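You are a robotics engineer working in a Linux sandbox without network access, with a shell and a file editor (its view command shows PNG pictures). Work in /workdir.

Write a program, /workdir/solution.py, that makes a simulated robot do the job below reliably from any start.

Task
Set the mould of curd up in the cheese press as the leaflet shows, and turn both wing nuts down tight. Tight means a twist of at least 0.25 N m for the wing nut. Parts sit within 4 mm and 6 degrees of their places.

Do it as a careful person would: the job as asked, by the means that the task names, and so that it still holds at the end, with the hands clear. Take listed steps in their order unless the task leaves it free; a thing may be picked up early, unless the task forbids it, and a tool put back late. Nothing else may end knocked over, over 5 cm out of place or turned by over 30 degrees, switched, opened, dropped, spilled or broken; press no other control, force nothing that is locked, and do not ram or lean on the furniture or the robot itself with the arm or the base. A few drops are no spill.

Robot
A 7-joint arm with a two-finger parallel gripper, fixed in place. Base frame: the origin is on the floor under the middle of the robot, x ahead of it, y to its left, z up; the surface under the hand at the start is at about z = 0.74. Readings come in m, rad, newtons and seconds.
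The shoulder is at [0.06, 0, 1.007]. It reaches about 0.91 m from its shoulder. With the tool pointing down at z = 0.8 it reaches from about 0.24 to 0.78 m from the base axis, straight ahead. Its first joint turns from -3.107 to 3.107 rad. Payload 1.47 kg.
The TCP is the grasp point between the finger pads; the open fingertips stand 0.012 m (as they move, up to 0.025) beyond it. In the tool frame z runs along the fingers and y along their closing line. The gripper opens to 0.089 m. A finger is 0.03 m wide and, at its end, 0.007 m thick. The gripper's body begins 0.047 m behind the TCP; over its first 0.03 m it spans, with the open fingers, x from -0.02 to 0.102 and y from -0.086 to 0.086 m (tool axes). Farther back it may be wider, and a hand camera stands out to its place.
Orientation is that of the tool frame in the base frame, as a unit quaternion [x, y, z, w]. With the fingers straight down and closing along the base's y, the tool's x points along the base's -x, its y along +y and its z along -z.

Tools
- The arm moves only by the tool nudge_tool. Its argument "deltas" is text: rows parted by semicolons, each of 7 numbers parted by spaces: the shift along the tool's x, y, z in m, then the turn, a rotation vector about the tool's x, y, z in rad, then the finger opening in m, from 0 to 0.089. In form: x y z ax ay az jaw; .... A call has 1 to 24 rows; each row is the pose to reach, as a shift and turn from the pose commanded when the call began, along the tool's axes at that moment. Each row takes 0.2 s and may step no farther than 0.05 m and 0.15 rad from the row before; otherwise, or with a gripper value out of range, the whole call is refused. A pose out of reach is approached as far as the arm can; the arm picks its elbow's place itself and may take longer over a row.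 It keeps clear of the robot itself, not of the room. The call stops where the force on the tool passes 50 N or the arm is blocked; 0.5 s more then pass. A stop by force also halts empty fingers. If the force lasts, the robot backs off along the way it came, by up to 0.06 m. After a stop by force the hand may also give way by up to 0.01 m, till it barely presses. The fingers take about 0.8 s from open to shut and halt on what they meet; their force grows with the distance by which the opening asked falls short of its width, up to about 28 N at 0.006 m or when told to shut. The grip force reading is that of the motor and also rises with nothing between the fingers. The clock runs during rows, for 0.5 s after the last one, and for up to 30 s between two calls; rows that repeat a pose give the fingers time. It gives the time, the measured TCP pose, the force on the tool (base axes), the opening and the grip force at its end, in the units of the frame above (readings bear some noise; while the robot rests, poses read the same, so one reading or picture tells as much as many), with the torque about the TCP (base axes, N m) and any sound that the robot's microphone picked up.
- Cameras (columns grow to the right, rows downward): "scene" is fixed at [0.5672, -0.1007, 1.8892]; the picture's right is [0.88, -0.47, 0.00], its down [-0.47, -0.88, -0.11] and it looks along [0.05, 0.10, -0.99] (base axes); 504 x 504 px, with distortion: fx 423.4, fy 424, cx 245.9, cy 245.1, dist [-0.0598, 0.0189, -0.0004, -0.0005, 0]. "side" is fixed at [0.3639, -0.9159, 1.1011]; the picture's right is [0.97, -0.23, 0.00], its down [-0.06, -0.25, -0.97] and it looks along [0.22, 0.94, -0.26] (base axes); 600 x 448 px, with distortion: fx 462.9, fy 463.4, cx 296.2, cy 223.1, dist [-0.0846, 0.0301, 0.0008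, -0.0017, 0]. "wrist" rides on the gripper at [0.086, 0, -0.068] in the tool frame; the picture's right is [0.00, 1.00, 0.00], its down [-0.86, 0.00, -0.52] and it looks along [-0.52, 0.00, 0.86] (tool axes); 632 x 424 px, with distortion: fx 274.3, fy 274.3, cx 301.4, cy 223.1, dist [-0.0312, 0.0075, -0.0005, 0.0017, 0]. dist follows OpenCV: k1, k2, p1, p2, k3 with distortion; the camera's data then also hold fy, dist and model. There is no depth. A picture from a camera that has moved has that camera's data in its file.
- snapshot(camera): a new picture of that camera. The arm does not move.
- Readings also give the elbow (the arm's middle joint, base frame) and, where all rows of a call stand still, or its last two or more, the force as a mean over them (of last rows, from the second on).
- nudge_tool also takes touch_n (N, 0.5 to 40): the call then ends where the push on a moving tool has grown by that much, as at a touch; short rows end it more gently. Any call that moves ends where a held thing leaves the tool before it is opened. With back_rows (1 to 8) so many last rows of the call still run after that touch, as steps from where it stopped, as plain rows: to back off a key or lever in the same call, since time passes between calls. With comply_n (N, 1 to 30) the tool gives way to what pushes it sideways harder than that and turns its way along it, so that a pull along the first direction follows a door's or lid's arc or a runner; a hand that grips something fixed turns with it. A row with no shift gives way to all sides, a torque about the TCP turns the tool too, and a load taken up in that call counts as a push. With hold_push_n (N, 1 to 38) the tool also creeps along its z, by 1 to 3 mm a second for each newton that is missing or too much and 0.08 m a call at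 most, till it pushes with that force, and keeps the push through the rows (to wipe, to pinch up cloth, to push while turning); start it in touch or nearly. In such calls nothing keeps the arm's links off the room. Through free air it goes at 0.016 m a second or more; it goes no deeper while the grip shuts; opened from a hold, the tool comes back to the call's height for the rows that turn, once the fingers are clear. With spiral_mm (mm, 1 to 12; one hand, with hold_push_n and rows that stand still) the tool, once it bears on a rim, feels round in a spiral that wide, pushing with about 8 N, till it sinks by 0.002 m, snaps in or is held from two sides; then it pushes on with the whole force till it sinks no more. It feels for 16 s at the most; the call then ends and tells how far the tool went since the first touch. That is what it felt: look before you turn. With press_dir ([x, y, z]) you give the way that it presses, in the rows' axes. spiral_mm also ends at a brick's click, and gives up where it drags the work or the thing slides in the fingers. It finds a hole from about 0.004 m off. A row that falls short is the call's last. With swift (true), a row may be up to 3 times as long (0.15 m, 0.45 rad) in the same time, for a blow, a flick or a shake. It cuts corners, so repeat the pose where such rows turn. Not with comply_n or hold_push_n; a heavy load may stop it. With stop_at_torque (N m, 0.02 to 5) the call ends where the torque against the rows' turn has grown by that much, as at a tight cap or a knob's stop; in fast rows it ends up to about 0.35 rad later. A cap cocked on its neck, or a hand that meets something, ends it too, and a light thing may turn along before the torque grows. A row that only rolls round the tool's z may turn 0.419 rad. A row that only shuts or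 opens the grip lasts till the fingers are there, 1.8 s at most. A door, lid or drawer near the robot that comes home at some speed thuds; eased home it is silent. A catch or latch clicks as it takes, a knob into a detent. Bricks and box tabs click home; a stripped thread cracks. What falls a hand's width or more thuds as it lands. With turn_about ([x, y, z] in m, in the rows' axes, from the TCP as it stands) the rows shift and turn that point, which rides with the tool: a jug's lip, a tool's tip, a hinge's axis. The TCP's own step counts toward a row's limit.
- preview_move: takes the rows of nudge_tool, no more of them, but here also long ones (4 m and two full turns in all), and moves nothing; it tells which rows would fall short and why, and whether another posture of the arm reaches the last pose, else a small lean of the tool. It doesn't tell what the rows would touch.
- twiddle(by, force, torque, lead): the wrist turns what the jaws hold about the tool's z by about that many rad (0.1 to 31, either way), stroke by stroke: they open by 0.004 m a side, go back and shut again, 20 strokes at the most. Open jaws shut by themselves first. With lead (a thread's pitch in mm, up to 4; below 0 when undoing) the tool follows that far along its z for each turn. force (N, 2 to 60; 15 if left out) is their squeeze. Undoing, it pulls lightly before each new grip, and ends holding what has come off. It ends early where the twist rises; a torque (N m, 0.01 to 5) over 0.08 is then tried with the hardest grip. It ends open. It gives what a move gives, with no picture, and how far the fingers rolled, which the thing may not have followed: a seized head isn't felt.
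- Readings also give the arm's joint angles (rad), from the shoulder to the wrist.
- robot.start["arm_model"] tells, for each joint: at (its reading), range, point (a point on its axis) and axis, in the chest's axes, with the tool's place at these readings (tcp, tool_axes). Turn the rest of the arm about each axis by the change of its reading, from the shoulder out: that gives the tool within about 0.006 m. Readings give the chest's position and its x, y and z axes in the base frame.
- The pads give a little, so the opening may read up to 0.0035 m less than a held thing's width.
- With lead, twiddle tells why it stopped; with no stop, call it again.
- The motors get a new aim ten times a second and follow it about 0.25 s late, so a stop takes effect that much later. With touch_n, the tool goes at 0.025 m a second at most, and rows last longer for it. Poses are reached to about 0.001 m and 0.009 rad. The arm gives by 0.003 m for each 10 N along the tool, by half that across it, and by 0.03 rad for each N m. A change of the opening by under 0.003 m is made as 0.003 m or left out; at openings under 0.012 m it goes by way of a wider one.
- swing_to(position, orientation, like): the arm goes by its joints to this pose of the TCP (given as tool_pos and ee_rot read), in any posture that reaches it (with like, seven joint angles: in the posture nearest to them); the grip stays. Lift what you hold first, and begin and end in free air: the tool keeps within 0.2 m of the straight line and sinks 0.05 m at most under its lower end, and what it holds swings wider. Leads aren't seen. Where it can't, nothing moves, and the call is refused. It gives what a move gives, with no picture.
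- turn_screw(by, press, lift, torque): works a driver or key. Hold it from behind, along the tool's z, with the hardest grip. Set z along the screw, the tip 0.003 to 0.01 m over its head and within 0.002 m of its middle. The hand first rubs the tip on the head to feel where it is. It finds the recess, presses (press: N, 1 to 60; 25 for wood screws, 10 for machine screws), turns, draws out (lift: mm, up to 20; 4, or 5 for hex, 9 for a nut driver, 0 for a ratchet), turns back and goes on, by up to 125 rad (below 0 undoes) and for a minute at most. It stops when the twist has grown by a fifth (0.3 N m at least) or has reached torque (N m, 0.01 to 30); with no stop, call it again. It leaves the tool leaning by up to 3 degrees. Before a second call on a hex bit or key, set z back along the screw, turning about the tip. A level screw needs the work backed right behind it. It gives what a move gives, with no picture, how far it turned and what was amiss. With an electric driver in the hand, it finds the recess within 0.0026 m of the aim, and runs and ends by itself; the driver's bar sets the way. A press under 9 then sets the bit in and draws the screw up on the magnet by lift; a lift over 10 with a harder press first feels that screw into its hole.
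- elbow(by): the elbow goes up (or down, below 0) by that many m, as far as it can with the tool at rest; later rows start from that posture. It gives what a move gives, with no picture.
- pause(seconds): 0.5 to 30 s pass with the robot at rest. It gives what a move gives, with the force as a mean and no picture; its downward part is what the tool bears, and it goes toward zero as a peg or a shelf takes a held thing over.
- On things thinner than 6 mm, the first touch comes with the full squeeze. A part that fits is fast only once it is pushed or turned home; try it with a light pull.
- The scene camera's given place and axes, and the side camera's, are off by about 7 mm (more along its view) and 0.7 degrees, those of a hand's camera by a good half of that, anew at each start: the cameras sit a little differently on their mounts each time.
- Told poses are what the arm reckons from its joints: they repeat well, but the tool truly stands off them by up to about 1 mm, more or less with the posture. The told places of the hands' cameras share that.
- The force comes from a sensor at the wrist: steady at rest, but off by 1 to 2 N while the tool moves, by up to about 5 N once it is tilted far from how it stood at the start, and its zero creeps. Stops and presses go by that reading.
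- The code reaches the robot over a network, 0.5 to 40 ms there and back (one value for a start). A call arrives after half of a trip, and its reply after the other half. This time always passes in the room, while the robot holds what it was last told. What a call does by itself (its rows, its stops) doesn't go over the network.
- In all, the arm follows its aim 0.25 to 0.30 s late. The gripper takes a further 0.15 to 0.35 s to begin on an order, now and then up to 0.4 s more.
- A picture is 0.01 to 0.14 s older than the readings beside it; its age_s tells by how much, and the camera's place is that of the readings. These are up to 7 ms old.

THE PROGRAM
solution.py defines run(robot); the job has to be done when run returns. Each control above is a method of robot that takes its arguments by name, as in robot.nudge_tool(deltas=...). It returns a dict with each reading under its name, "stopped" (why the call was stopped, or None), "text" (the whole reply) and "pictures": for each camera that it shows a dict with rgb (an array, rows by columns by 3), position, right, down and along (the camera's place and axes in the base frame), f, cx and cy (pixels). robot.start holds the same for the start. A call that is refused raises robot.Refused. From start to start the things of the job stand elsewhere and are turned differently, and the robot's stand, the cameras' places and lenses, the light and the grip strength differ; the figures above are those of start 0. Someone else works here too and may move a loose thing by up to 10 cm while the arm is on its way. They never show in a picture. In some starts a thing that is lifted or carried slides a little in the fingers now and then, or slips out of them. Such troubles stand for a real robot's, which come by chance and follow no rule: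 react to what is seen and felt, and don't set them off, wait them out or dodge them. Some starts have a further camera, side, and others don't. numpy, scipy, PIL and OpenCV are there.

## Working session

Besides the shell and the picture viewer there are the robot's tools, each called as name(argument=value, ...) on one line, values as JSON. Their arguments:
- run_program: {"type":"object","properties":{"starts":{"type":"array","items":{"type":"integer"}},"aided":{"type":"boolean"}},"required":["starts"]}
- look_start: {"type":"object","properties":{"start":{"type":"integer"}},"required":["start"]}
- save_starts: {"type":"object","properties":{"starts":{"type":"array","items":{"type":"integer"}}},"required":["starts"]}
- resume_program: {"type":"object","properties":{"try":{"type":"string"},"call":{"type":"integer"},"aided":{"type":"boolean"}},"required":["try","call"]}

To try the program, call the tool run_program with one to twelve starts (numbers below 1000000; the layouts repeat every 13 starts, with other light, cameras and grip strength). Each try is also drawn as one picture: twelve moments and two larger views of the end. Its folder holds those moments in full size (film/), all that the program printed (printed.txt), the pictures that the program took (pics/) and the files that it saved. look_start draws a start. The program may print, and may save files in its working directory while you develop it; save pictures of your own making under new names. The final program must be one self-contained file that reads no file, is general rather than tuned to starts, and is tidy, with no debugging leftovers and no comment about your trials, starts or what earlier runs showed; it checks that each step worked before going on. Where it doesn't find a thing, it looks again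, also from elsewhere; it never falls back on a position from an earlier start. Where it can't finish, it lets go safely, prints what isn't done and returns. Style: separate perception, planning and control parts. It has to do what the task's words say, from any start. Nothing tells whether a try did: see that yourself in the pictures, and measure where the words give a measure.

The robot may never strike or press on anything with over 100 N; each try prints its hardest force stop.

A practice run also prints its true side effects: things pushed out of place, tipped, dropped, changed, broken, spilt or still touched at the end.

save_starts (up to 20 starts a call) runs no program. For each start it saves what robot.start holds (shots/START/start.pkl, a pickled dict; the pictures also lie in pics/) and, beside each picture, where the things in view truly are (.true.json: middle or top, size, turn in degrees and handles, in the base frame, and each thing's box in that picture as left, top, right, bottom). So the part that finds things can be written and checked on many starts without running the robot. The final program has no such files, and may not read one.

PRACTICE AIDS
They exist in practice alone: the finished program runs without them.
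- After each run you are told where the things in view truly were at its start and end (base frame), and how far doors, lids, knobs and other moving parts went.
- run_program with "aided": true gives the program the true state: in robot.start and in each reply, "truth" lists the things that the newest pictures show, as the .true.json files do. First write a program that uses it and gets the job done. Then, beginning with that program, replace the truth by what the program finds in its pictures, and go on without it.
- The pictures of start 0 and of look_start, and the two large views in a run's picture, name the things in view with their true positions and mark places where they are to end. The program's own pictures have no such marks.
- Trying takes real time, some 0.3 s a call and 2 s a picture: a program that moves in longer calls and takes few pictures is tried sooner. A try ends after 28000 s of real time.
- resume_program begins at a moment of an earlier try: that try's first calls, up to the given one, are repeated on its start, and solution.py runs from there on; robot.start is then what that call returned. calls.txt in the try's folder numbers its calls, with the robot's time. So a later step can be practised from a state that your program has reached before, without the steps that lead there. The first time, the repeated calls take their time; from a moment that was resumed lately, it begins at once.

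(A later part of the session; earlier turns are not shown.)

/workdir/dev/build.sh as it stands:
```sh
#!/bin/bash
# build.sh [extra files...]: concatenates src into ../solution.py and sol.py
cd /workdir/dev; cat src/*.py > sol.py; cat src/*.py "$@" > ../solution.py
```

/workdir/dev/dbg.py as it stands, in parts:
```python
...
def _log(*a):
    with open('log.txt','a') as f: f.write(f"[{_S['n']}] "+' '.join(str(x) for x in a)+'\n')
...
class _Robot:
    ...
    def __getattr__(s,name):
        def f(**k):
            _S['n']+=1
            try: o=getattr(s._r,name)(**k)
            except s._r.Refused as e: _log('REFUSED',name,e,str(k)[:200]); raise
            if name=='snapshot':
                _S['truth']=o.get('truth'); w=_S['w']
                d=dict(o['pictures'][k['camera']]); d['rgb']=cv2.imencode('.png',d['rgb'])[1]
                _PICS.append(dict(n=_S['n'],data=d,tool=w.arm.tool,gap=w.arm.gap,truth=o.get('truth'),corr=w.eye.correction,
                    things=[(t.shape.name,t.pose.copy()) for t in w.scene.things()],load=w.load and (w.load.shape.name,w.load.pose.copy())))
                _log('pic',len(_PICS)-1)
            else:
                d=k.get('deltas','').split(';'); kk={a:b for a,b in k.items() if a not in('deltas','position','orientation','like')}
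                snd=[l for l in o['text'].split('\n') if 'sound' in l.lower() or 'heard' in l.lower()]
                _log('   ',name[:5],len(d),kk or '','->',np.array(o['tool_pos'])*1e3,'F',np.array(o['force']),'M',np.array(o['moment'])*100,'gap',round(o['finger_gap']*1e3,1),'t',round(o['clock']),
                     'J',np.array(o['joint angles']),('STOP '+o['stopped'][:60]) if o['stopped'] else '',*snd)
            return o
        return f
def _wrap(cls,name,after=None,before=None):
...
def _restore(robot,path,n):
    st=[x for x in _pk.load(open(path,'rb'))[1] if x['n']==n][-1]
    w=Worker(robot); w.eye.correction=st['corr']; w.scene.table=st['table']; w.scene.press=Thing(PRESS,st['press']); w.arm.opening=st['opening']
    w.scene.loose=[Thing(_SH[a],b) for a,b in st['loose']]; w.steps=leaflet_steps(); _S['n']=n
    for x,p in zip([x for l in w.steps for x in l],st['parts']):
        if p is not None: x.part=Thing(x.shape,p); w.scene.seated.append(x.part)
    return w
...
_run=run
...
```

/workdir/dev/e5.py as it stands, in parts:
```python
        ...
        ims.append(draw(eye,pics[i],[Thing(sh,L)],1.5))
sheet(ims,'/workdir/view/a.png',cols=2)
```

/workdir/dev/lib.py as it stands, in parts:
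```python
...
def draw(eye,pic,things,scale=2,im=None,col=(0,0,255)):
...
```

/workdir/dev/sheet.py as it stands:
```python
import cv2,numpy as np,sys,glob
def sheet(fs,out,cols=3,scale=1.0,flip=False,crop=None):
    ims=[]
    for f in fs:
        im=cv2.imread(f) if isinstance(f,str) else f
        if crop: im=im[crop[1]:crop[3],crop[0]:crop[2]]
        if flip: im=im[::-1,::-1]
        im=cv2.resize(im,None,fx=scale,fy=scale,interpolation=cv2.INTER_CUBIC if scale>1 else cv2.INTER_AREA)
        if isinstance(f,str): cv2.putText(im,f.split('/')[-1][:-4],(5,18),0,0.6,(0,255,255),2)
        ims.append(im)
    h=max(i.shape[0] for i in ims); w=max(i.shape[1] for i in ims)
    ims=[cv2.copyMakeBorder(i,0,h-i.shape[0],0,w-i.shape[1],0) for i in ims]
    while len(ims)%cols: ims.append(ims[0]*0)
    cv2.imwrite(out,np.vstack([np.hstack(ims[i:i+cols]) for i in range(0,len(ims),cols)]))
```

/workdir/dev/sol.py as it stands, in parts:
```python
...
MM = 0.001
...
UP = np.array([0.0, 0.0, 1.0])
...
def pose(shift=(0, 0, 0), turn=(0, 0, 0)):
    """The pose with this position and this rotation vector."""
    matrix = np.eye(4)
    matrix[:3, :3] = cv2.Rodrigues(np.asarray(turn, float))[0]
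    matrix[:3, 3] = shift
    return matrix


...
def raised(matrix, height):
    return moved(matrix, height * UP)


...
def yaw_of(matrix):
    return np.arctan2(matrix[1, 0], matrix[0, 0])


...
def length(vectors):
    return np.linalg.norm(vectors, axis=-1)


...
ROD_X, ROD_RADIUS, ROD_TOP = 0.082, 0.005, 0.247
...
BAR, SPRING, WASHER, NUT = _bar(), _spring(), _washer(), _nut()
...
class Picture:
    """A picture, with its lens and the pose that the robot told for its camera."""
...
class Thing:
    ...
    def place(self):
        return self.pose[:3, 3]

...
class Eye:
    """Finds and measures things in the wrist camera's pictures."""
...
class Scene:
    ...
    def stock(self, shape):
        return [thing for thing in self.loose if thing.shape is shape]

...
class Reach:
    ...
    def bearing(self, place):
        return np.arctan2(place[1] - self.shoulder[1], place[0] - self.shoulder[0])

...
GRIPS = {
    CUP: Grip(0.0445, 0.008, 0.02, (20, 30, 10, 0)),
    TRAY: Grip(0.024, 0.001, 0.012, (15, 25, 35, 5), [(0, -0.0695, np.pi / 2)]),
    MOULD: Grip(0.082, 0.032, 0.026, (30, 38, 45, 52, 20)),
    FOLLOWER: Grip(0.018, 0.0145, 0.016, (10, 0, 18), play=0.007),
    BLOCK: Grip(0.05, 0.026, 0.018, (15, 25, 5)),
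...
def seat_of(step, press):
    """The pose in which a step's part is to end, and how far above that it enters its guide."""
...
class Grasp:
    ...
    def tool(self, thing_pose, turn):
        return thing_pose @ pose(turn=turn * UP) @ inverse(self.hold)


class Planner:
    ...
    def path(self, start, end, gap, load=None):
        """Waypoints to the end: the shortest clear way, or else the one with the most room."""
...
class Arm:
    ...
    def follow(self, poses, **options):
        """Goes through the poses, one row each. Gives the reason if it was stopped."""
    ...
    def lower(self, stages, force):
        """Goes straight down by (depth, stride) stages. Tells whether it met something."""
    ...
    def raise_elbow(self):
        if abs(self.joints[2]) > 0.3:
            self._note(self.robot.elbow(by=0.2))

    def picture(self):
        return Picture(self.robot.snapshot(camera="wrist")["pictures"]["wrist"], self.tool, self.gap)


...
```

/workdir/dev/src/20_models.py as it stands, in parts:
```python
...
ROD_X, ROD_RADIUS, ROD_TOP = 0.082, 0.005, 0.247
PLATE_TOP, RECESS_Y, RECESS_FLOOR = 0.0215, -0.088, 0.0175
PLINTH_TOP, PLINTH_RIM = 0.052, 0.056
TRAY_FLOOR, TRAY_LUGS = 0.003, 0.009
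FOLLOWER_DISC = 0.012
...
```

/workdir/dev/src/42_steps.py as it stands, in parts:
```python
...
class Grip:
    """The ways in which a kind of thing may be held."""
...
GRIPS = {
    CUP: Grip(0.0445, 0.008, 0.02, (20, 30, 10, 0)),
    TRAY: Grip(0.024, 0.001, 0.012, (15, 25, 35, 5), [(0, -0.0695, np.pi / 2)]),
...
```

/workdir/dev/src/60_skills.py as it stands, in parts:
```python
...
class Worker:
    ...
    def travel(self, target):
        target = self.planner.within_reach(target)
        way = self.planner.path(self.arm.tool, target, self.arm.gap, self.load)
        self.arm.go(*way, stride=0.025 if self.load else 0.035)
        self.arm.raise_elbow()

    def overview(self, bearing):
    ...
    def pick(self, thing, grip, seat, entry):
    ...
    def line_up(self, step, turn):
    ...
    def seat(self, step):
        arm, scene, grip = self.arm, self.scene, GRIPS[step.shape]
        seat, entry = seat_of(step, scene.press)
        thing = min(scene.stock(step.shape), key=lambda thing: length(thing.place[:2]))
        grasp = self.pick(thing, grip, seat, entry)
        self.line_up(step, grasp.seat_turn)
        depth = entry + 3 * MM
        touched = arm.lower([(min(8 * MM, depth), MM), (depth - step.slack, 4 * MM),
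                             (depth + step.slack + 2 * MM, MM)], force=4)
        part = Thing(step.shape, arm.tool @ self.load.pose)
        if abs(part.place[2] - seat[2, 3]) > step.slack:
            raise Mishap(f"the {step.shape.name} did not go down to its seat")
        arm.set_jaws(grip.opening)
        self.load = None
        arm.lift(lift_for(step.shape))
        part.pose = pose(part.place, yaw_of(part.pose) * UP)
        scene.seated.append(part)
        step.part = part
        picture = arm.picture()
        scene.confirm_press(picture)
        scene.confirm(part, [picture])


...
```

View /workdir/runs/007_start1/film.png

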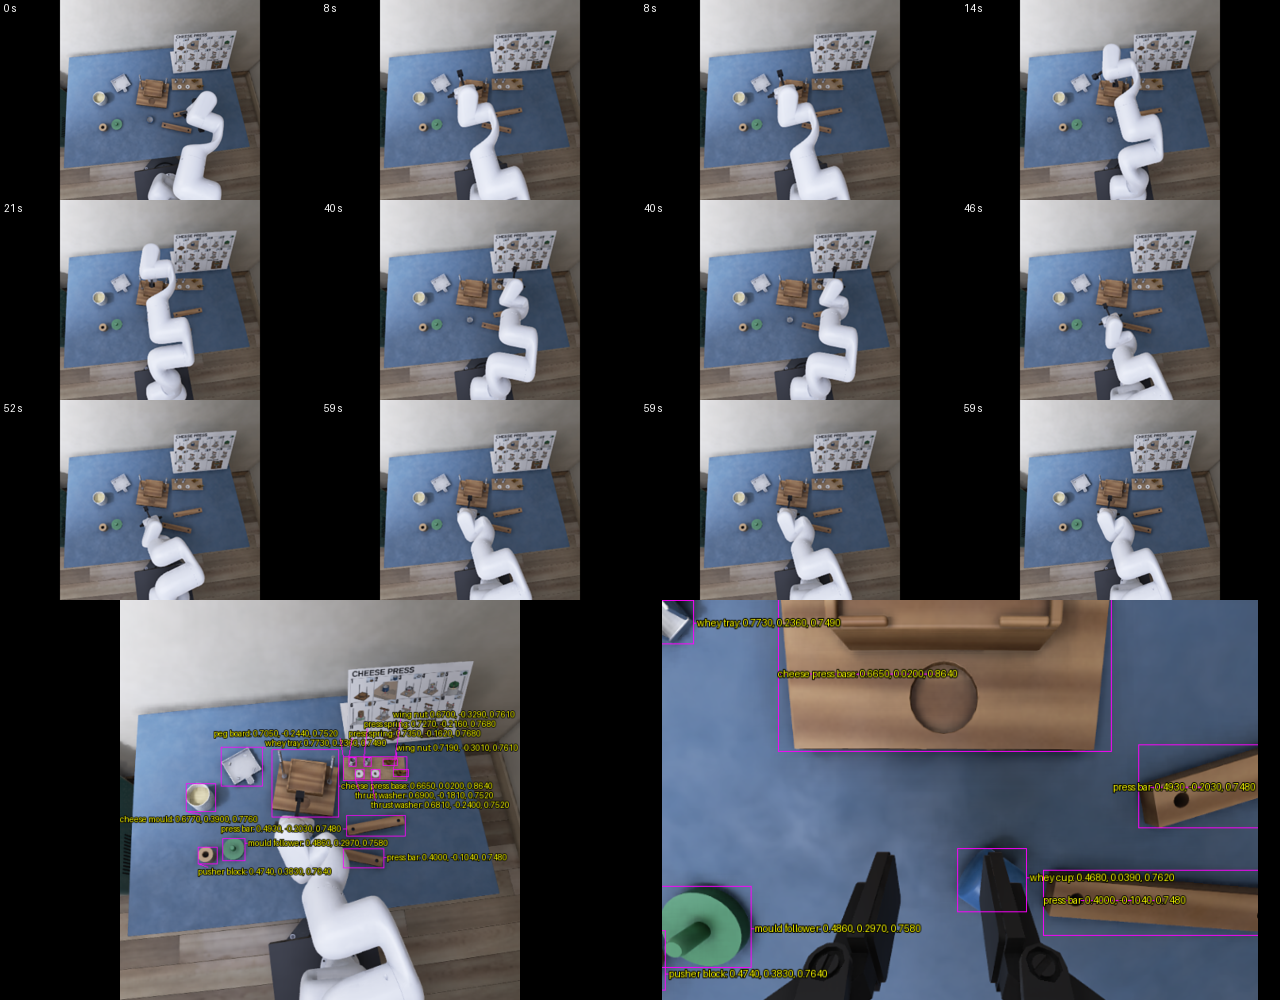

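```bash
cd /workdir/dev; cat >> lib.py <<'E'
SH={s.name:s for s in vars(sol).values() if isinstance(s,Shape)}
def rec(run):
    import os,shutil
    p=f'/workdir/dev/data/{run}/rec.pkl'
    if not os.path.exists(p):
        os.makedirs(os.path.dirname(p),exist_ok=True); shutil.copy(f'/workdir/runs/{run}/rec.pkl',p); shutil.copy(f'/workdir/runs/{run}/log.txt',os.path.dirname(p))
    return pickle.load(open(p,'rb'))[0]
def unpack(r):
    d=dict(r['data']); d['rgb']=cv2.imdecode(d['rgb'],1)
    pic=Picture(d,r['tool'],r['gap']); eye=Eye(); eye.correction=r['corr']
    things=[Thing(SH[a],b) for a,b in r['things']]
    load=r['load'] and Thing(SH[r['load'][0]],r['tool']@r['load'][1])
    return eye,pic,things,load
E
cat > show.py <<'E'
# show.py run scale cols idx... : overlay of believed things
from lib import *
R=rec(sys.argv[1]); sc=float(sys.argv[2]); ims=[]
for i in sys.argv[4:]:
    bare=i.endswith('b'); i=int(i.rstrip('b'))
    eye,pic,things,load=unpack(R[i])
    im=draw(eye,pic,[] if bare else things,sc)
    if load and not bare: draw(eye,pic,[load],sc,im,(0,255,0))
    cv2.putText(im,str(i),(5,25),0,0.9,(0,255,255),2); ims.append(im)
sheet(ims,'/workdir/view/a.png',cols=int(sys.argv[3]))
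E
grep ' pic \|=====' ../runs/007_start5/log.txt | tr '\n' ' '; python show.py 007_start5 1.5 2 8 9 16 17 32 33
```

```text
[3] pic 0 [5] pic 1 [7] pic 2 [9] pic 3 [11] pic 4 [13] pic 5 [15] pic 6 [15] ===== whey cup [19] pic 7 [30] pic 8 [34] pic 9 [42] pic 10 [42] ===== whey tray [46] pic 11 [57] pic 12 [60] pic 13 [68] pic 14 [68] ===== mould [71] pic 15 [78] pic 16 [82] pic 17 [90] pic 18 [90] ===== follower [94] pic 19 [105] pic 20 [109] pic 21 [118] pic 22 [118] ===== pusher block [121] pic 23 [127] pic 24 [130] pic 25 [135] pic 26 [135] ===== press bar [138] pic 27 [146] pic 28 [150] pic 29 [157] pic 30 [157] ===== spring [160] pic 31 [168] pic 32 [171] pic 33 
```

View /workdir/view/a.png

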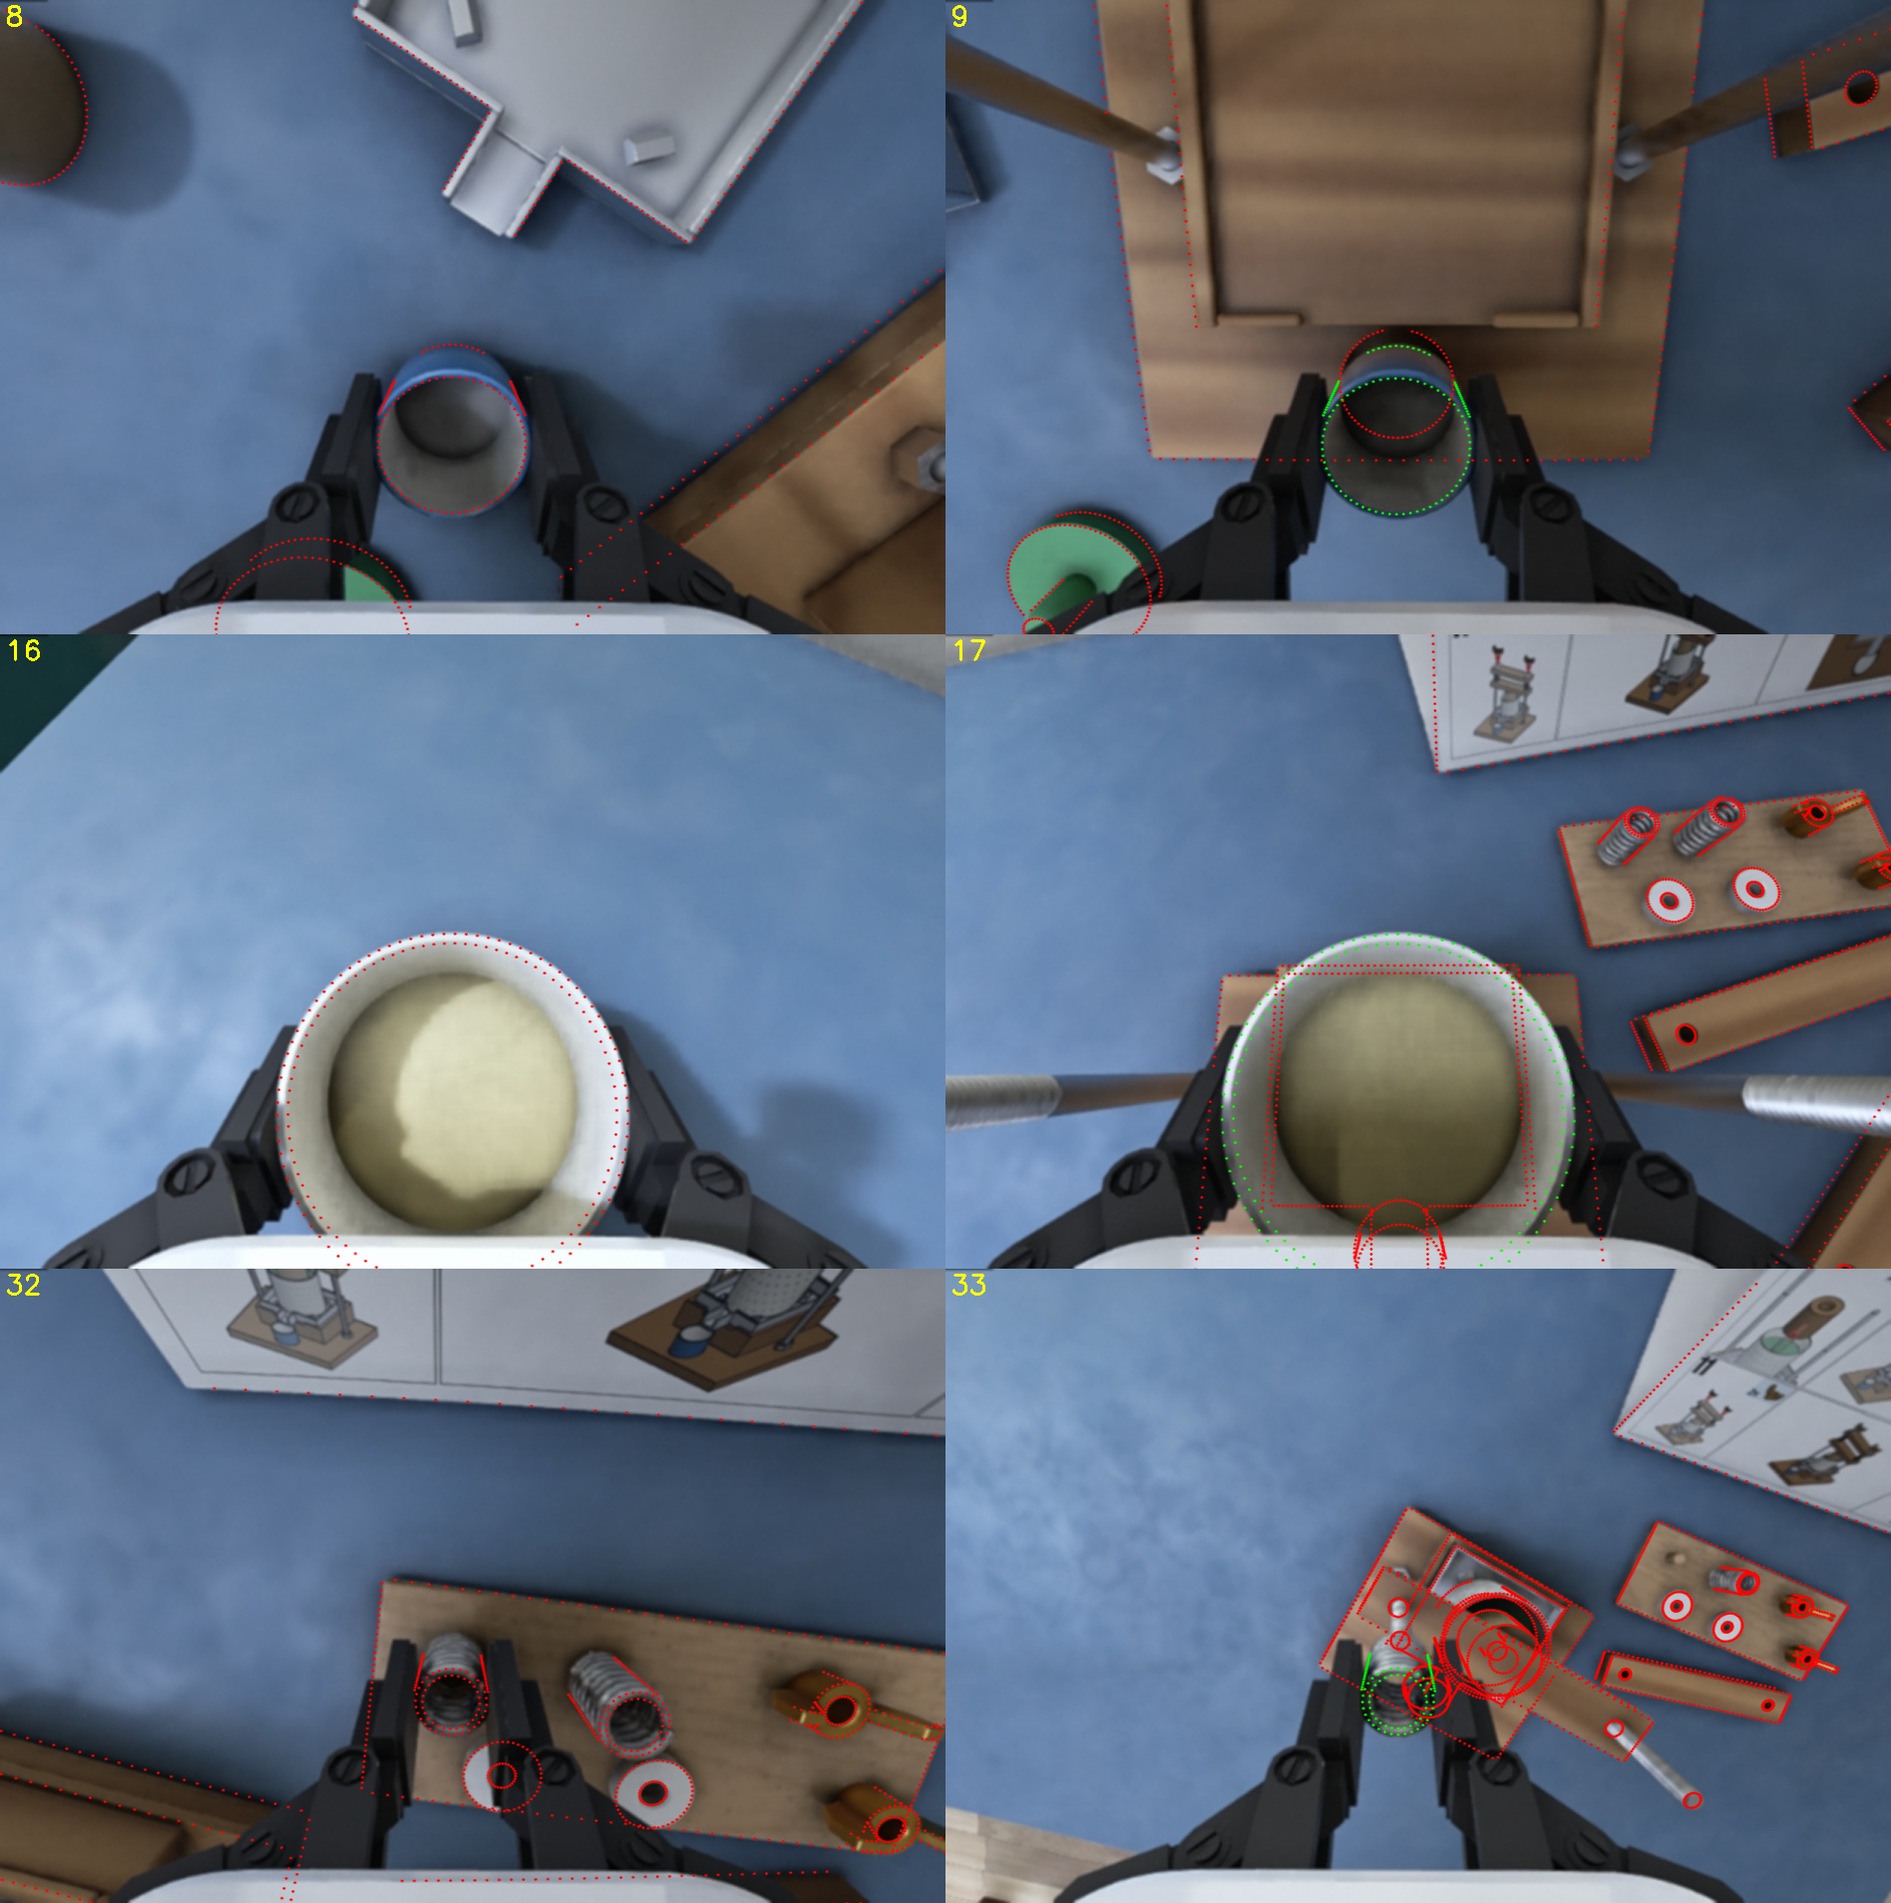

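```bash
cd /workdir/dev; python - <<'E'
p='src/20_models.py'; s=open(p).read()
s=s.replace("0.0215, -0.088, 0.0175","0.0215, -0.088, 0.0155").replace("TRAY_FLOOR, TRAY_LUGS = 0.003, 0.009","TRAY_FLOOR = 0.004")
open(p,'w').write(s)
p='src/42_steps.py'; s=open(p).read()
s=s.replace("CUP: Grip(0.0445, 0.008, 0.02, (20, 30, 10, 0))","CUP: Grip(0.0445, 0.008, 0.02, (0,))")
open(p,'w').write(s)
p='src/60_skills.py'; s=open(p).read()
s=s.replace("(depth + step.slack + 2 * MM, MM)]","(depth + (0.5 * MM if step.mouth is None else step.slack + 2 * MM), MM)]")
open(p,'w').write(s)
E
cat > lg.sh <<'E'
#!/bin/bash
# lg.sh run [from-pattern] : condensed log
sed -n "/${2:-=====}/,\$p" /workdir/runs/$1/log.txt | grep -v ' pic \|path\|refresh \[\]\|elbow\|settled\|^  \|^Trace' | grep -v 'nudge [0-9]*  ->.*\] $' | sed 's/ J \[[^]]*\]//; s/stopped in row/row/; s/: the force on the tool changed.*/ touch/' | cut -c1-${3:-150}
E
chmod +x lg.sh; ./build.sh dbg.py
```

```text
(no output)
```

run_program(starts=[0,1,5], aided=true)

```text
start 0: the program ran to its end; ended at 195 s after 122 calls; force stops 0; side effects: none; picture: runs/008_start0/film.png
truly, at the start (base frame, m): cheese press base middle [0.616, 0.015, 0.864], turned -98.0 degrees; whey cup middle [0.548, 0.225, 0.757], turned -103.0 degrees; whey tray middle [0.714, 0.239, 0.749], turned -101.0 degrees; cheese mould middle [0.688, 0.389, 0.776], turned -111.0 degrees; mould follower middle [0.425, 0.182, 0.758], turned -125.0 degrees; pusher block middle [0.446, 0.338, 0.764], turned -102.0 degrees; press bar middle [0.464, -0.247, 0.748], turned -113.0 degrees; press spring middle [0.697, -0.174, 0.768], turned -82.0 degrees; thrust washer middle [0.659, -0.205, 0.752], turned -82.0 degrees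; press bar middle [0.569, -0.237, 0.748], turned -82.0 degrees; press spring middle [0.705, -0.229, 0.768], turned -82.0 degrees; thrust washer middle [0.667, -0.265, 0.752], turned -82.0 degrees; wing nut middle [0.721, -0.312, 0.761], turned -82.0 degrees; wing nut middle [0.681, -0.353, 0.761], turned -82.0 degrees; peg board middle [0.691, -0.261, 0.752], turned -82.0 degrees
truly, at the end (base frame, m): 
EXC Mishap('the arm was stopped on its way (stopped in row 12: the held thing left the tool; the commanded pose is now the measured one)')

start 1: the program ran to its end; ended at 118 s after 69 calls; force stops 0; side effects: none; picture: runs/008_start1/film.png
truly, at the start (base frame, m): cheese press base middle [0.665, 0.02, 0.864], turned -106.0 degrees; whey cup middle [0.48, 0.068, 0.757], turned -106.0 degrees; whey tray middle [0.773, 0.236, 0.749], turned -66.0 degrees; cheese mould middle [0.677, 0.39, 0.776], turned -78.0 degrees; mould follower middle [0.486, 0.297, 0.758], turned -93.0 degrees; pusher block middle [0.474, 0.383, 0.764], turned -79.0 degrees; press bar middle [0.4, -0.104, 0.748], turned -111.0 degrees; press spring middle [0.735, -0.162, 0.768], turned -98.0 degrees; thrust washer middle [0.69, -0.181, 0.752], turned -98.0 degrees; press bar middle [0.493, -0.203, 0.748], turned -88.0 degrees; press spring middle [0.727, -0.216, 0.768], turned -98.0 degrees; thrust washer middle [0.681, -0.24, 0.752], turned -98.0 degrees; wing nut middle [0.719, -0.301, 0.761], turned -98.0 degrees; wing nut middle [0.67, -0.329, 0.761], turned -98.0 degrees; peg board middle [0.705, -0.244, 0.752], turned -98.0 degrees
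truly, at the end (base frame, m): cheese press base middle [0.665, 0.02, 0.864], turned -106.0 degrees; whey cup middle [0.609, 0.035, 0.772], turned -137.0 degrees; whey tray middle [0.681, 0.015, 0.801], turned -105.0 degrees; cheese mould middle [0.611, 0.381, 0.776], turned -79.0 degrees; mould follower middle [0.486, 0.297, 0.758], turned -93.0 degrees; pusher block middle [0.474, 0.383, 0.764], turned -79.0 degrees; press bar middle [0.4, -0.104, 0.748], turned -111.0 degrees; press spring middle [0.735, -0.162, 0.768], turned -98.0 degrees; thrust washer middle [0.69, -0.181, 0.752], turned -98.0 degrees; press bar middle [0.493, -0.203, 0.748], turned -88.0 degrees; press spring middle [0.727, -0.216, 0.768], turned -98.0 degrees; thrust washer middle [0.681, -0.24, 0.752], turned -98.0 degrees; wing nut middle [0.719, -0.301, 0.761], turned -98.0 degrees; wing nut middle [0.67, -0.329, 0.761], turned -98.0 degrees
EXC Mishap('the fingers met something at the mould')

start 5: the program ran to its end; ended at 408 s after 271 calls; force stops 0; side effects: press washer1 is still touched; picture: runs/008_start5/film.png
truly, at the start (base frame, m): cheese press base middle [0.554, 0.201, 0.864], turned -91.0 degrees; whey cup middle [0.488, 0.393, 0.757], turned -73.0 degrees; whey tray middle [0.601, 0.446, 0.749], turned -77.0 degrees; cheese mould middle [0.617, 0.576, 0.776], turned -71.0 degrees; mould follower middle [0.387, 0.365, 0.758], turned -52.0 degrees; pusher block middle [0.46, 0.563, 0.764], turned -77.0 degrees; press bar middle [0.533, -0.098, 0.748], turned -46.0 degrees; press spring middle [0.732, 0.05, 0.768], turned -83.0 degrees; thrust washer middle [0.693, 0.02, 0.752], turned -83.0 degrees; press bar middle [0.63, -0.054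, 0.748], turned -74.0 degrees; press spring middle [0.739, -0.005, 0.768], turned -83.0 degrees; thrust washer middle [0.701, -0.039, 0.752], turned -83.0 degrees; wing nut middle [0.753, -0.088, 0.761], turned -83.0 degrees; wing nut middle [0.713, -0.129, 0.761], turned -83.0 degrees
truly, at the end (base frame, m): cheese press base middle [0.554, 0.201, 0.864], turned -91.0 degrees; whey cup middle [0.496, 0.202, 0.772], turned -119.0 degrees; whey tray middle [0.571, 0.201, 0.801], turned -91.0 degrees; cheese mould middle [0.584, 0.202, 0.832], turned -117.0 degrees; mould follower middle [0.585, 0.203, 0.856], turned -82.0 degrees; pusher block middle [0.585, 0.203, 0.874], turned -77.0 degrees; press bar middle [0.583, 0.201, 0.906], turned 89.0 degrees; press spring middle [0.585, 0.283, 0.934], turned -69.0 degrees; thrust washer middle [0.586, 0.283, 0.974], turned -53.0 degrees; press bar middle [0.584, 0.201, 0.962], turned 89.0 degrees; press spring middle [0.584, 0.119, 0.934], turned -66.0 degrees; thrust washer middle [0.583, 0.119, 0.99], turned -69.0 degrees; wing nut middle [0.753, -0.088, 0.761], turned -83.0 degrees; wing nut middle [0.713, -0.129, 0.761], turned -83.0 degrees; peg board middle [0.725, -0.037, 0.752], turned -83.0 degrees; leaflet middle [0.939, -0.021, 0.873], turned -79.0 degrees
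EXC Mishap('the washer did not go down to its seat')
```

```bash
cd /workdir/dev; ./lg.sh 008_start0 '== pusher'; tail -30 ../runs/008_start0/log.txt | grep 'nudge\|path' | cut -c1-150 | tail -4; echo; sed -n '/== mould/,/MISHAP/p' ../runs/008_start1/log.txt | cut -c1-130; echo; ./lg.sh 008_start5 '== washer'; grep -B8 MISHAP ../runs/008_start5/log.txt | cut -c1-120
```

```text
[107] ===== pusher block
[107] grasp pusher block tilt 5 roll 0.1 -> 0.9 room 1.00 1.00 0.4s
[111] confirm pusher block True 0.98 d [0. 0. 0.]  err[-0.1 -0.2  0.1]
[115]     nudge 12 {'touch_n': 6} -> [444.6 336.4 789.7] F [0.2 0.4 0.1] M [-7.  2.  0.] gap 66.0 t 186 
[120] confirm pusher block True 0.86 d [ 0.3 -0.1  0. ]  err[ 0.1 -0.4  0.1]
[122]     nudge 19  -> [558.4 150.7 920.7] F [-0.1  0.6 -0.1] M [-6.  0. -1.] gap 42.2 t 195 STOP row 12: the held thing left the tool; the command he
[122] MISHAP the arm was stopped on its way (row 12: the held thing left the tool; the commanded pose is now the measured one)
[122] Traceback (most recent call last):

[122] cpu 24 real 168
[121]     nudge 5  -> [445.3 336.8 851.9] F [ 0.2  0.3 -0.4] M [-5.  4.  1.] gap 50.0 t 192 J [ 2.8 -0.6 -2.   2.1 -0.7  0.9  0.4] 
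[121] path [array([445., 337., 882.]), array([646.,  11., 949.]), array([646.,  11., 949.])] room 0.97 0.1s
[122]     nudge 19  -> [558.4 150.7 920.7] F [-0.1  0.6 -0.1] M [-6.  0. -1.] gap 42.2 t 195 J [ 2.2 -0.6 -1.8  2.  -0.6  1.  -0.1] STOP stopped in ro
<run_path>.Mishap: the arm was stopped on its way (stopped in row 12: the held thing left the tool; the commanded pose is now the measured one)

[64] ===== mould
[64] grasp mould tilt 45 roll -0.0 -> -0.3 room 1.00 1.00 0.5s
[64] path [array([524.,  59., 878.]), array([676., 389., 874.]), array([676., 389., 874.])] room 1.00 0.1s
[65]     nudge 16  -> [676.9 390.4 875.3] F [-1.4 -0.3 -0.5] M [  7. -23.  -2.] gap 39.6 t 112 J [ 0.6  0.7 -0.1  1.8 -0.4 -0.1  0
[66]     nudge 1  -> [677.4 389.6 874.8] F [-1.4 -0.4 -0.3] M [  5. -22.  -2.] gap 88.8 t 114 J [ 0.6  0.7 -0.1  1.8 -0.4 -0.1  0.
[67] pic 15
[67] refresh [] 0.0s
[67] confirm mould True 0.75 d [-0. -0.  0.]  err[ 0.9 -0.   0.1]
[68]     nudge 4  -> [676.4 389.4 843.9] F [-1.5 -0.2 -0.5] M [  4. -26.  -4.] gap 88.8 t 115 J [ 0.6  0.7 -0.1  1.7 -0.4 -0.1  0.
[68] settled [0.2 0.2 0.2] r[ 0.1  0.2 -0. ]
[69]     nudge 15 {'touch_n': 6} -> [675.9 390.  809. ] F [-1.1 -0.2 -0.1] M [  3. -16.  -3.] gap 88.8 t 118 J [ 0.6  0.8 -0.2  1.
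[69] MISHAP the fingers met something at the mould

[230] ===== washer
[230] grasp washer tilt 0 roll -0.0 -> 0.0 room 1.00 1.00 0.5s
[233] confirm washer True 1.0 d [ 0. -0.  0.]  err[ 1.1 -0.1 -0.4]
[238]     nudge 9 {'touch_n': 6} -> [694.   20.2 772.8] F [ 0.  -0.1  0.5] M [ 0. -1.  0.] gap 42.0 t 365 
[244] confirm washer True 0.89 d [-0.8  0.1  0. ]  err[ 0.3  0.  -0.4]
[247] in_hand washer d [-0.7  0.   0.6] [-0.  -1.1 -0. ] 0.89  err[-8.4 59.  -1. ]
[247] in_hand washer d [ 5.8 -0.  -4.5] [  0.  -10.5   0. ] 0.42  err[5.6 2.6 3.9]
[247] press True 0.72 d [ 0.7 -0.   0. ] 0.24  err[ 0.8  0.3 -0.9] yaw 0.3
[251]     nudge 15 {'touch_n': 4} -> [586.3 283.1 996.2] F [-0.1  0.1  1. ] M [-1. -2.  0.] gap 29.7 t 382 
[254] press True 0.69 d [-0.2  0.   0. ] 0.06  err[ 0.6  0.3 -0.9] yaw 0.4
[254] confirm washer True 0.89 d [0.6 0.4 0. ]  err[ 0.2  0.1 -0.5]
[254] seated washer [-82.1   0.7 229.9] r[  0.   0. 120.]
[254] ===== washer
[254] grasp washer tilt 0 roll 0.1 -> 0.0 room 1.00 1.00 0.5s
[256] confirm washer True 0.95 d [-0. -0.  0.]  err[-0.1 -0.8 -0.4]
[261]     nudge 9 {'touch_n': 6} -> [701.2 -39.5 773.3] F [ 0.  -0.1  0.3] M [ 0. -1.  0.] gap 41.7 t 395 
[264] confirm washer True 0.86 d [-0. -0.  0.]  err[-0.1 -0.8 -0.4]
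[267] in_hand washer d [-0.1  0.   0.1] [ 0.  -0.1 -0. ] 0.86  err[ 117.8 -158.8 -264.4]
[267] in_hand washer d [-1.2 -0.4  1.4] [ 0.  -0.7  0. ] 0.58  err[-1.4 -0.3 -1.8]
[267] press True 0.58 d [-0.1 -0.2  0. ] -0.10  err[ 0.5  0.1 -0.9] yaw 0.3
[271]     nudge 15 {'touch_n': 4} -> [ 583.7  118.7 1011.4] F [-0.4 -0.2  0.6] M [-2. -2.  1.] gap 29.7 t 408 STOP row 8 touch
[271] MISHAP the washer did not go down to its seat
[271] Traceback (most recent call last):

[271] cpu 34 real 352
[267] in_hand washer d [-0.1  0.   0.1] [ 0.  -0.1 -0. ] 0.86  err[ 117.8 -158.8 -264.4]
[267] in_hand washer d [-1.2 -0.4  1.4] [ 0.  -0.7  0. ] 0.58  err[-1.4 -0.3 -1.8]
[267] press True 0.58 d [-0.1 -0.2  0. ] -0.10  err[ 0.5  0.1 -0.9] yaw 0.3
[268]     nudge 3  -> [ 584.   119.  1014.9] F [-0.1 -0.1  0.3] M [ 0. -1.  1.] gap 29.7 t 405 J [ 0.1  0.2  0.1  1.6 -0
[269]     nudge 1  -> [ 584.1  119.3 1015.3] F [-0.1 -0.2  0.3] M [1. 0. 1.] gap 29.7 t 405 J [ 0.1  0.2  0.1  1.6 -0.  
[270]     nudge 1  -> [ 584.1  119.3 1015.3] F [-0.2  0.   0.3] M [ 0. -3.  1.] gap 29.7 t 406 J [ 0.1  0.2  0.1  1.6 -0
[270] settled [-0.4  0.1 -0.1] r[ 0.1 -0.  -0.1]
[271]     nudge 15 {'touch_n': 4} -> [ 583.7  118.7 1011.4] F [-0.4 -0.2  0.6] M [-2. -2.  1.] gap 29.7 t 408 J [ 0.1  0
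[271] MISHAP the washer did not go down to its seat
```

View /workdir/runs/008_start0/film.png

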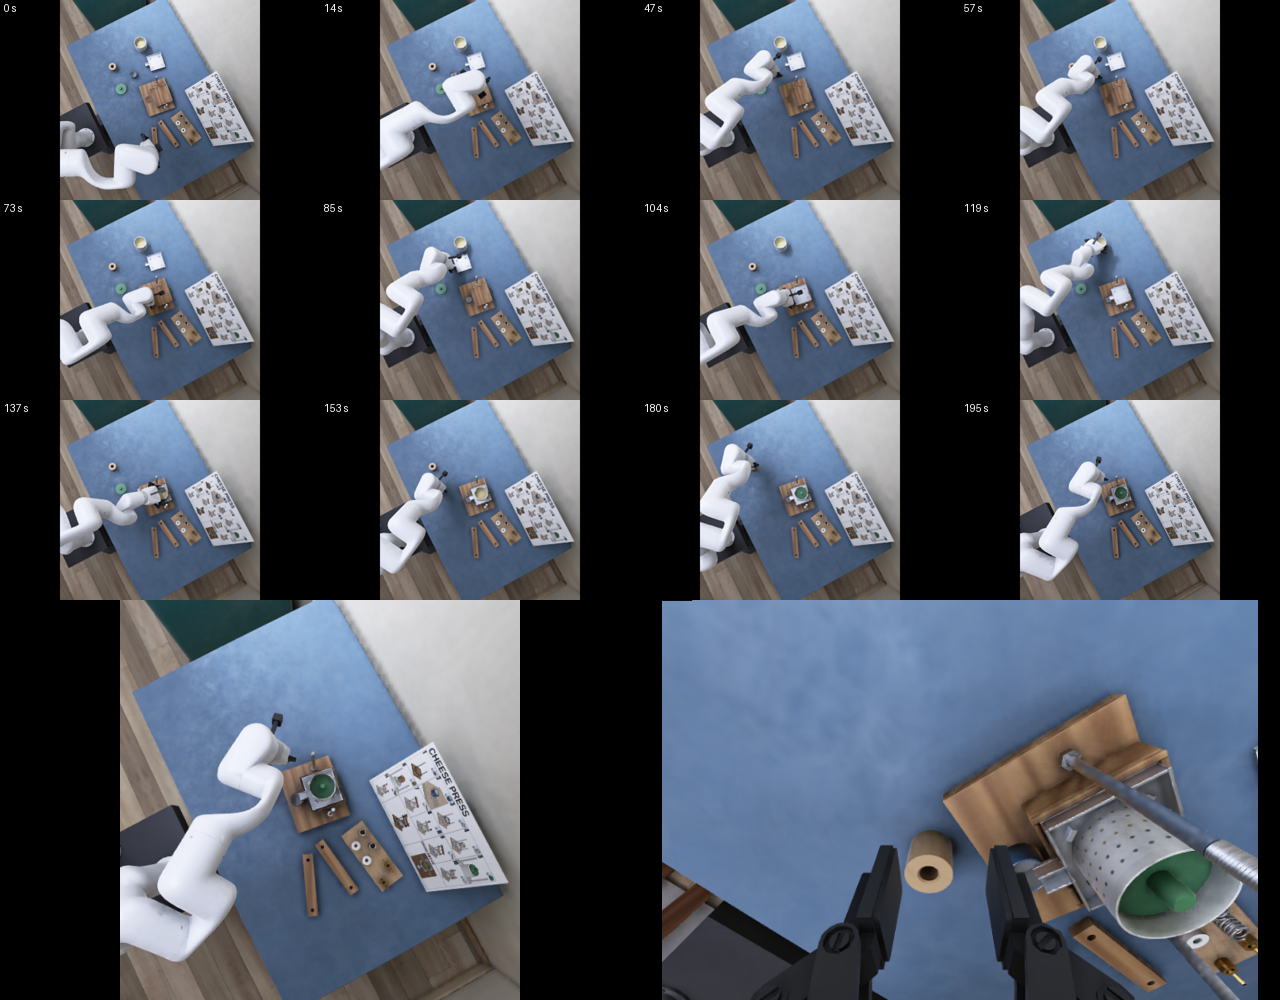

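```bash
cd /workdir/dev; python -c "
from lib import *
for r in ('008_start0','008_start1','008_start5','007_start1','006_start0'): rec(r)"
python - <<'E'
p='src/60_skills.py'; s=open(p).read()
s=s.replace('''        part = Thing(step.shape, arm.tool @ self.load.pose)
''','''        if touched and (arm.tool @ self.load.pose)[2, 3] > seat[2, 3] + step.slack:
            down = arm.tool[:3, :3].T @ -UP
            arm.follow([arm.tool] * 3, hold_push_n=3, spiral_mm=2, press_dir=down.tolist())
        part = Thing(step.shape, arm.tool @ self.load.pose)
''').replace("        self.arm.raise_elbow()\n","")
open(p,'w').write(s)
p='dbg.py'; s=open(p).read()
s=s.replace("            return o\n","                if 'hold_push_n' in k or name=='twiddle' or 'stop_at_torque' in k and _S.get('v'): _log('      TEXT',o['text'][:_S.get('v',200)].replace('\\n',' | '))\n            return o\n")
s=s.replace("st=[x for x in _pk.load(open(path,'rb'))[1] if x['n']==n][-1]","st=_pk.loads(path)")
open(p,'w').write(s)
E
cat > mkres.py <<'E'
# mkres.py run call script : builds a solution that resumes at a saved state
import pickle,sys,subprocess
run,n,script=sys.argv[1],int(sys.argv[2]),sys.argv[3]
import os
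p=f'/workdir/runs/{run}/rec.pkl'
st=[x for x in pickle.load(open(p if os.path.exists(p) else f'data/{run}/rec.pkl','rb'))[1] if x['n']==n][-1]
open('/tmp/res.py','w').write(f"\n_ST={pickle.dumps(st)!r}\ndef _run(robot):\n    w=_restore(robot,_ST,{n}); go_on(w,robot)\n"+open(script).read())
subprocess.run(['./build.sh','dbg.py','/tmp/res.py'])
E
cat > x1.py <<'E'
def go_on(w,robot):
    parts,nuts=w.steps; _S['v']=900
    w.seat(parts[-1]); _S['v']=150
    arm=w.arm; st=nuts[0]; g=GRIPS[NUT]
    seat,entry=seat_of(st,w.scene.press)
    th=min(w.scene.stock(NUT),key=lambda t:length(t.place[:2]))
    gr=w.pick(th,g,seat,entry)
    turn=arm.reach.bearing(seat[:3,3])+2.3-yaw_of(seat)
    w.line_up(st,turn)
    top=w.scene.press.place[2]+ROD_TOP
    def rep(t): _log(t,'foot-top',round(((arm.tool@w.load.pose)[2,3]-top)*1e3,1))
    arm.lower([(0.01,0.0005)],4); rep('touch')
    arm.follow([arm.tool]*3,hold_push_n=4,spiral_mm=1.5); rep('spiral')
    arm.picture(); _log([t for t in _S['truth'] if t['name']=='wing nut'])
    for k in range(3):
        arm.follow([arm.tool@pose(turn=(0,0,0.15*i)) for i in range(1,11)],hold_push_n=4); rep('turn')
    arm.picture(); _log([t for t in _S['truth'] if t['name']=='wing nut'])
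    arm.follow([raised(arm.tool,0.001*i) for i in range(1,7)],touch_n=8); rep('pull')
E
python mkres.py 008_start5 254 x1.py
```

```text
(no output)
```

resume_program(try="008_start5", call=254, aided=true)

```text
start 5: the program ran to its end; ended at 461 s after 51 calls; force stops 0; side effects: press nut1 is still touched; picture: runs/009_start5/film.png
truly, at the start (base frame, m): cheese press base middle [0.554, 0.201, 0.864], turned -91.0 degrees; whey cup middle [0.488, 0.393, 0.757], turned -73.0 degrees; whey tray middle [0.601, 0.446, 0.749], turned -77.0 degrees; cheese mould middle [0.617, 0.576, 0.776], turned -71.0 degrees; mould follower middle [0.387, 0.365, 0.758], turned -52.0 degrees; pusher block middle [0.46, 0.563, 0.764], turned -77.0 degrees; press bar middle [0.533, -0.098, 0.748], turned -46.0 degrees; press spring middle [0.732, 0.05, 0.768], turned -83.0 degrees; thrust washer middle [0.693, 0.02, 0.752], turned -83.0 degrees; press bar middle [0.63, -0.054, 0.748], turned -74.0 degrees; press spring middle [0.739, -0.005, 0.768], turned -83.0 degrees; thrust washer middle [0.701, -0.039, 0.752], turned -83.0 degrees; wing nut middle [0.753, -0.088, 0.761], turned -83.0 degrees; wing nut middle [0.713, -0.129, 0.761], turned -83.0 degrees
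truly, at the end (base frame, m): cheese press base middle [0.554, 0.201, 0.864], turned -91.0 degrees; whey cup middle [0.496, 0.203, 0.772], turned -119.0 degrees; whey tray middle [0.571, 0.202, 0.801], turned -91.0 degrees; cheese mould middle [0.584, 0.202, 0.832], turned -117.0 degrees; mould follower middle [0.585, 0.203, 0.856], turned -82.0 degrees; pusher block middle [0.585, 0.203, 0.874], turned -77.0 degrees; press bar middle [0.583, 0.201, 0.906], turned 89.0 degrees; press spring middle [0.585, 0.283, 0.934], turned -69.0 degrees; thrust washer middle [0.585, 0.282, 0.974], turned -53.0 degrees; press bar middle [0.584, 0.201, 0.962], turned 89.0 degrees; press spring middle [0.584, 0.119, 0.934], turned -66.0 degrees; thrust washer middle [0.583, 0.119, 0.974], turned -68.0 degrees; wing nut middle [0.753, -0.088, 0.761], turned -83.0 degrees; wing nut middle [0.585, 0.283, 0.997], turned -98.0 degrees; peg board middle [0.725, -0.036, 0.752], turned -83.0 degrees
```

```bash
cd /workdir/dev; ./lg.sh 009_start5 '== washer' 900 | grep -v 'in_hand\|confirm\|grasp'; grep -c ' pic ' ../runs/009_start5/log.txt; python show.py 009_start5 1.5 2 5 6b 7b 8b
```

```text
[254] ===== washer
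[261]     nudge 9 {'touch_n': 6} -> [701.1 -40.4 772.9] F [-0.2  0.   0.2] M [-1. -4.  0.] gap 41.7 t 395 
[270] press True 0.58 d [-0.1 -0.5  0. ] -0.03  err[ 0.5 -0.3 -0.9] yaw 0.3
[275]     nudge 15 {'touch_n': 4} -> [583.5 118.3 995.1] F [-0.3 -0.3  1.6] M [ 1. -2.  1.] gap 29.7 t 412 
[278] press True 0.52 d [0.2 0.7 0. ] -0.37  err[ 0.7  0.7 -0.9] yaw -0.0
[278] seated washer [ 82.3  -0.1 229.4] r[  0.    0.  104.8]
[284]     nudge 12 {'touch_n': 6} -> [ 712.5 -129.   775.4] F [0.  0.  0.5] M [-2.  1.  0.] gap 36.7 t 425 
[294] press True 0.75 d [-0.6  0.   0. ] 0.18  err[ 0.1  0.6 -0.9] yaw 0.2
[298]     nudge 20 {'touch_n': 4} -> [ 585.5  282.6 1012.6] F [-0.7 -1.1 -0.6] M [ 2. -2.  0.] gap 20.7 t 447 STOP row 11 touch
[298] touch foot-top -2.1
[299]     nudge 3 {'hold_push_n': 4, 'spiral_mm': 1.5} -> [ 585.3  282.5 1012.5] F [ 0.1 -0.1  0.5] M [ 1. -5. -2.] gap 20.7 t 451 STOP row 3: it sank and bears again, or is held from t
[299]       TEXT clock: 451.3 | tool_pos: [0.5853, 0.2825, 1.0125] | ee_rot: [0.173, 0.985, 0.002, 0.003] | force: [0.1, -0.1, 0.5] | mean force: [-0.66, -0.91, 3.65] | moment: 
[299] spiral foot-top -2.2
[300] [{'name': 'wing nut', 'centre': [0.753, -0.088, 0.761], 'size': [0.052, 0.021, 0.027], 'yaw': -83.0, 'tilt': 0, 'foot_top_z': [0.748, 0.775]}, {'name': 'wing nut', 'centre': [0.585, 0.283, 0.998], 'size': [0.052, 0.021, 0.027], 'yaw': 159.0, 'tilt': 0, 'foot_top_z': [0.985, 1.012]}]
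[301]     nudge 10 {'hold_push_n': 4} -> [ 585.2  282.4 1012.1] F [-0.4 -0.4  3.5] M [-3.  2.  4.] gap 20.7 t 454 
[301]       TEXT clock: 453.8 | tool_pos: [0.5852, 0.2824, 1.0121] | ee_rot: [0.798, 0.603, 0.002, 0.002] | force: [-0.4, -0.4, 3.5] | moment: [-0.03, 0.02, 0.04] | finger_gap: 
[301] turn foot-top -2.6
[302]     nudge 10 {'hold_push_n': 4} -> [ 585.1  282.8 1011.7] F [0.2 0.  3.3] M [-3.  7.  5.] gap 20.7 t 456 
[302]       TEXT clock: 456.4 | tool_pos: [0.5851, 0.2828, 1.0117] | ee_rot: [0.995, -0.103, 0.003, 0.0] | force: [0.2, 0.0, 3.3] | moment: [-0.03, 0.07, 0.05] | finger_gap: 0.0
[302] turn foot-top -3.0
[303]     nudge 10 {'hold_push_n': 4} -> [ 585.2  282.9 1011.2] F [-0.3  0.1  3.8] M [-7.  6.  4.] gap 20.7 t 459 
[303]       TEXT clock: 458.9 | tool_pos: [0.5852, 0.2829, 1.0112] | ee_rot: [-0.657, 0.754, -0.001, 0.004] | force: [-0.3, 0.1, 3.8] | moment: [-0.07, 0.06, 0.04] | finger_gap:
[303] turn foot-top -3.5
[304] [{'name': 'wing nut', 'centre': [0.753, -0.088, 0.761], 'size': [0.052, 0.021, 0.027], 'yaw': -83.0, 'tilt': 0, 'foot_top_z': [0.748, 0.775]}, {'name': 'wing nut', 'centre': [0.585, 0.283, 0.997], 'size': [0.052, 0.021, 0.027], 'yaw': -99.0, 'tilt': 0, 'foot_top_z': [0.984, 1.011]}]
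[305]     nudge 6 {'touch_n': 8} -> [ 585.3  282.9 1011.2] F [-1.  -0.2 -2. ] M [-7.  4. -3.] gap 20.7 t 461 STOP row 6 touch
[305] pull foot-top -3.5
[305] cpu 3 real 343
9
```

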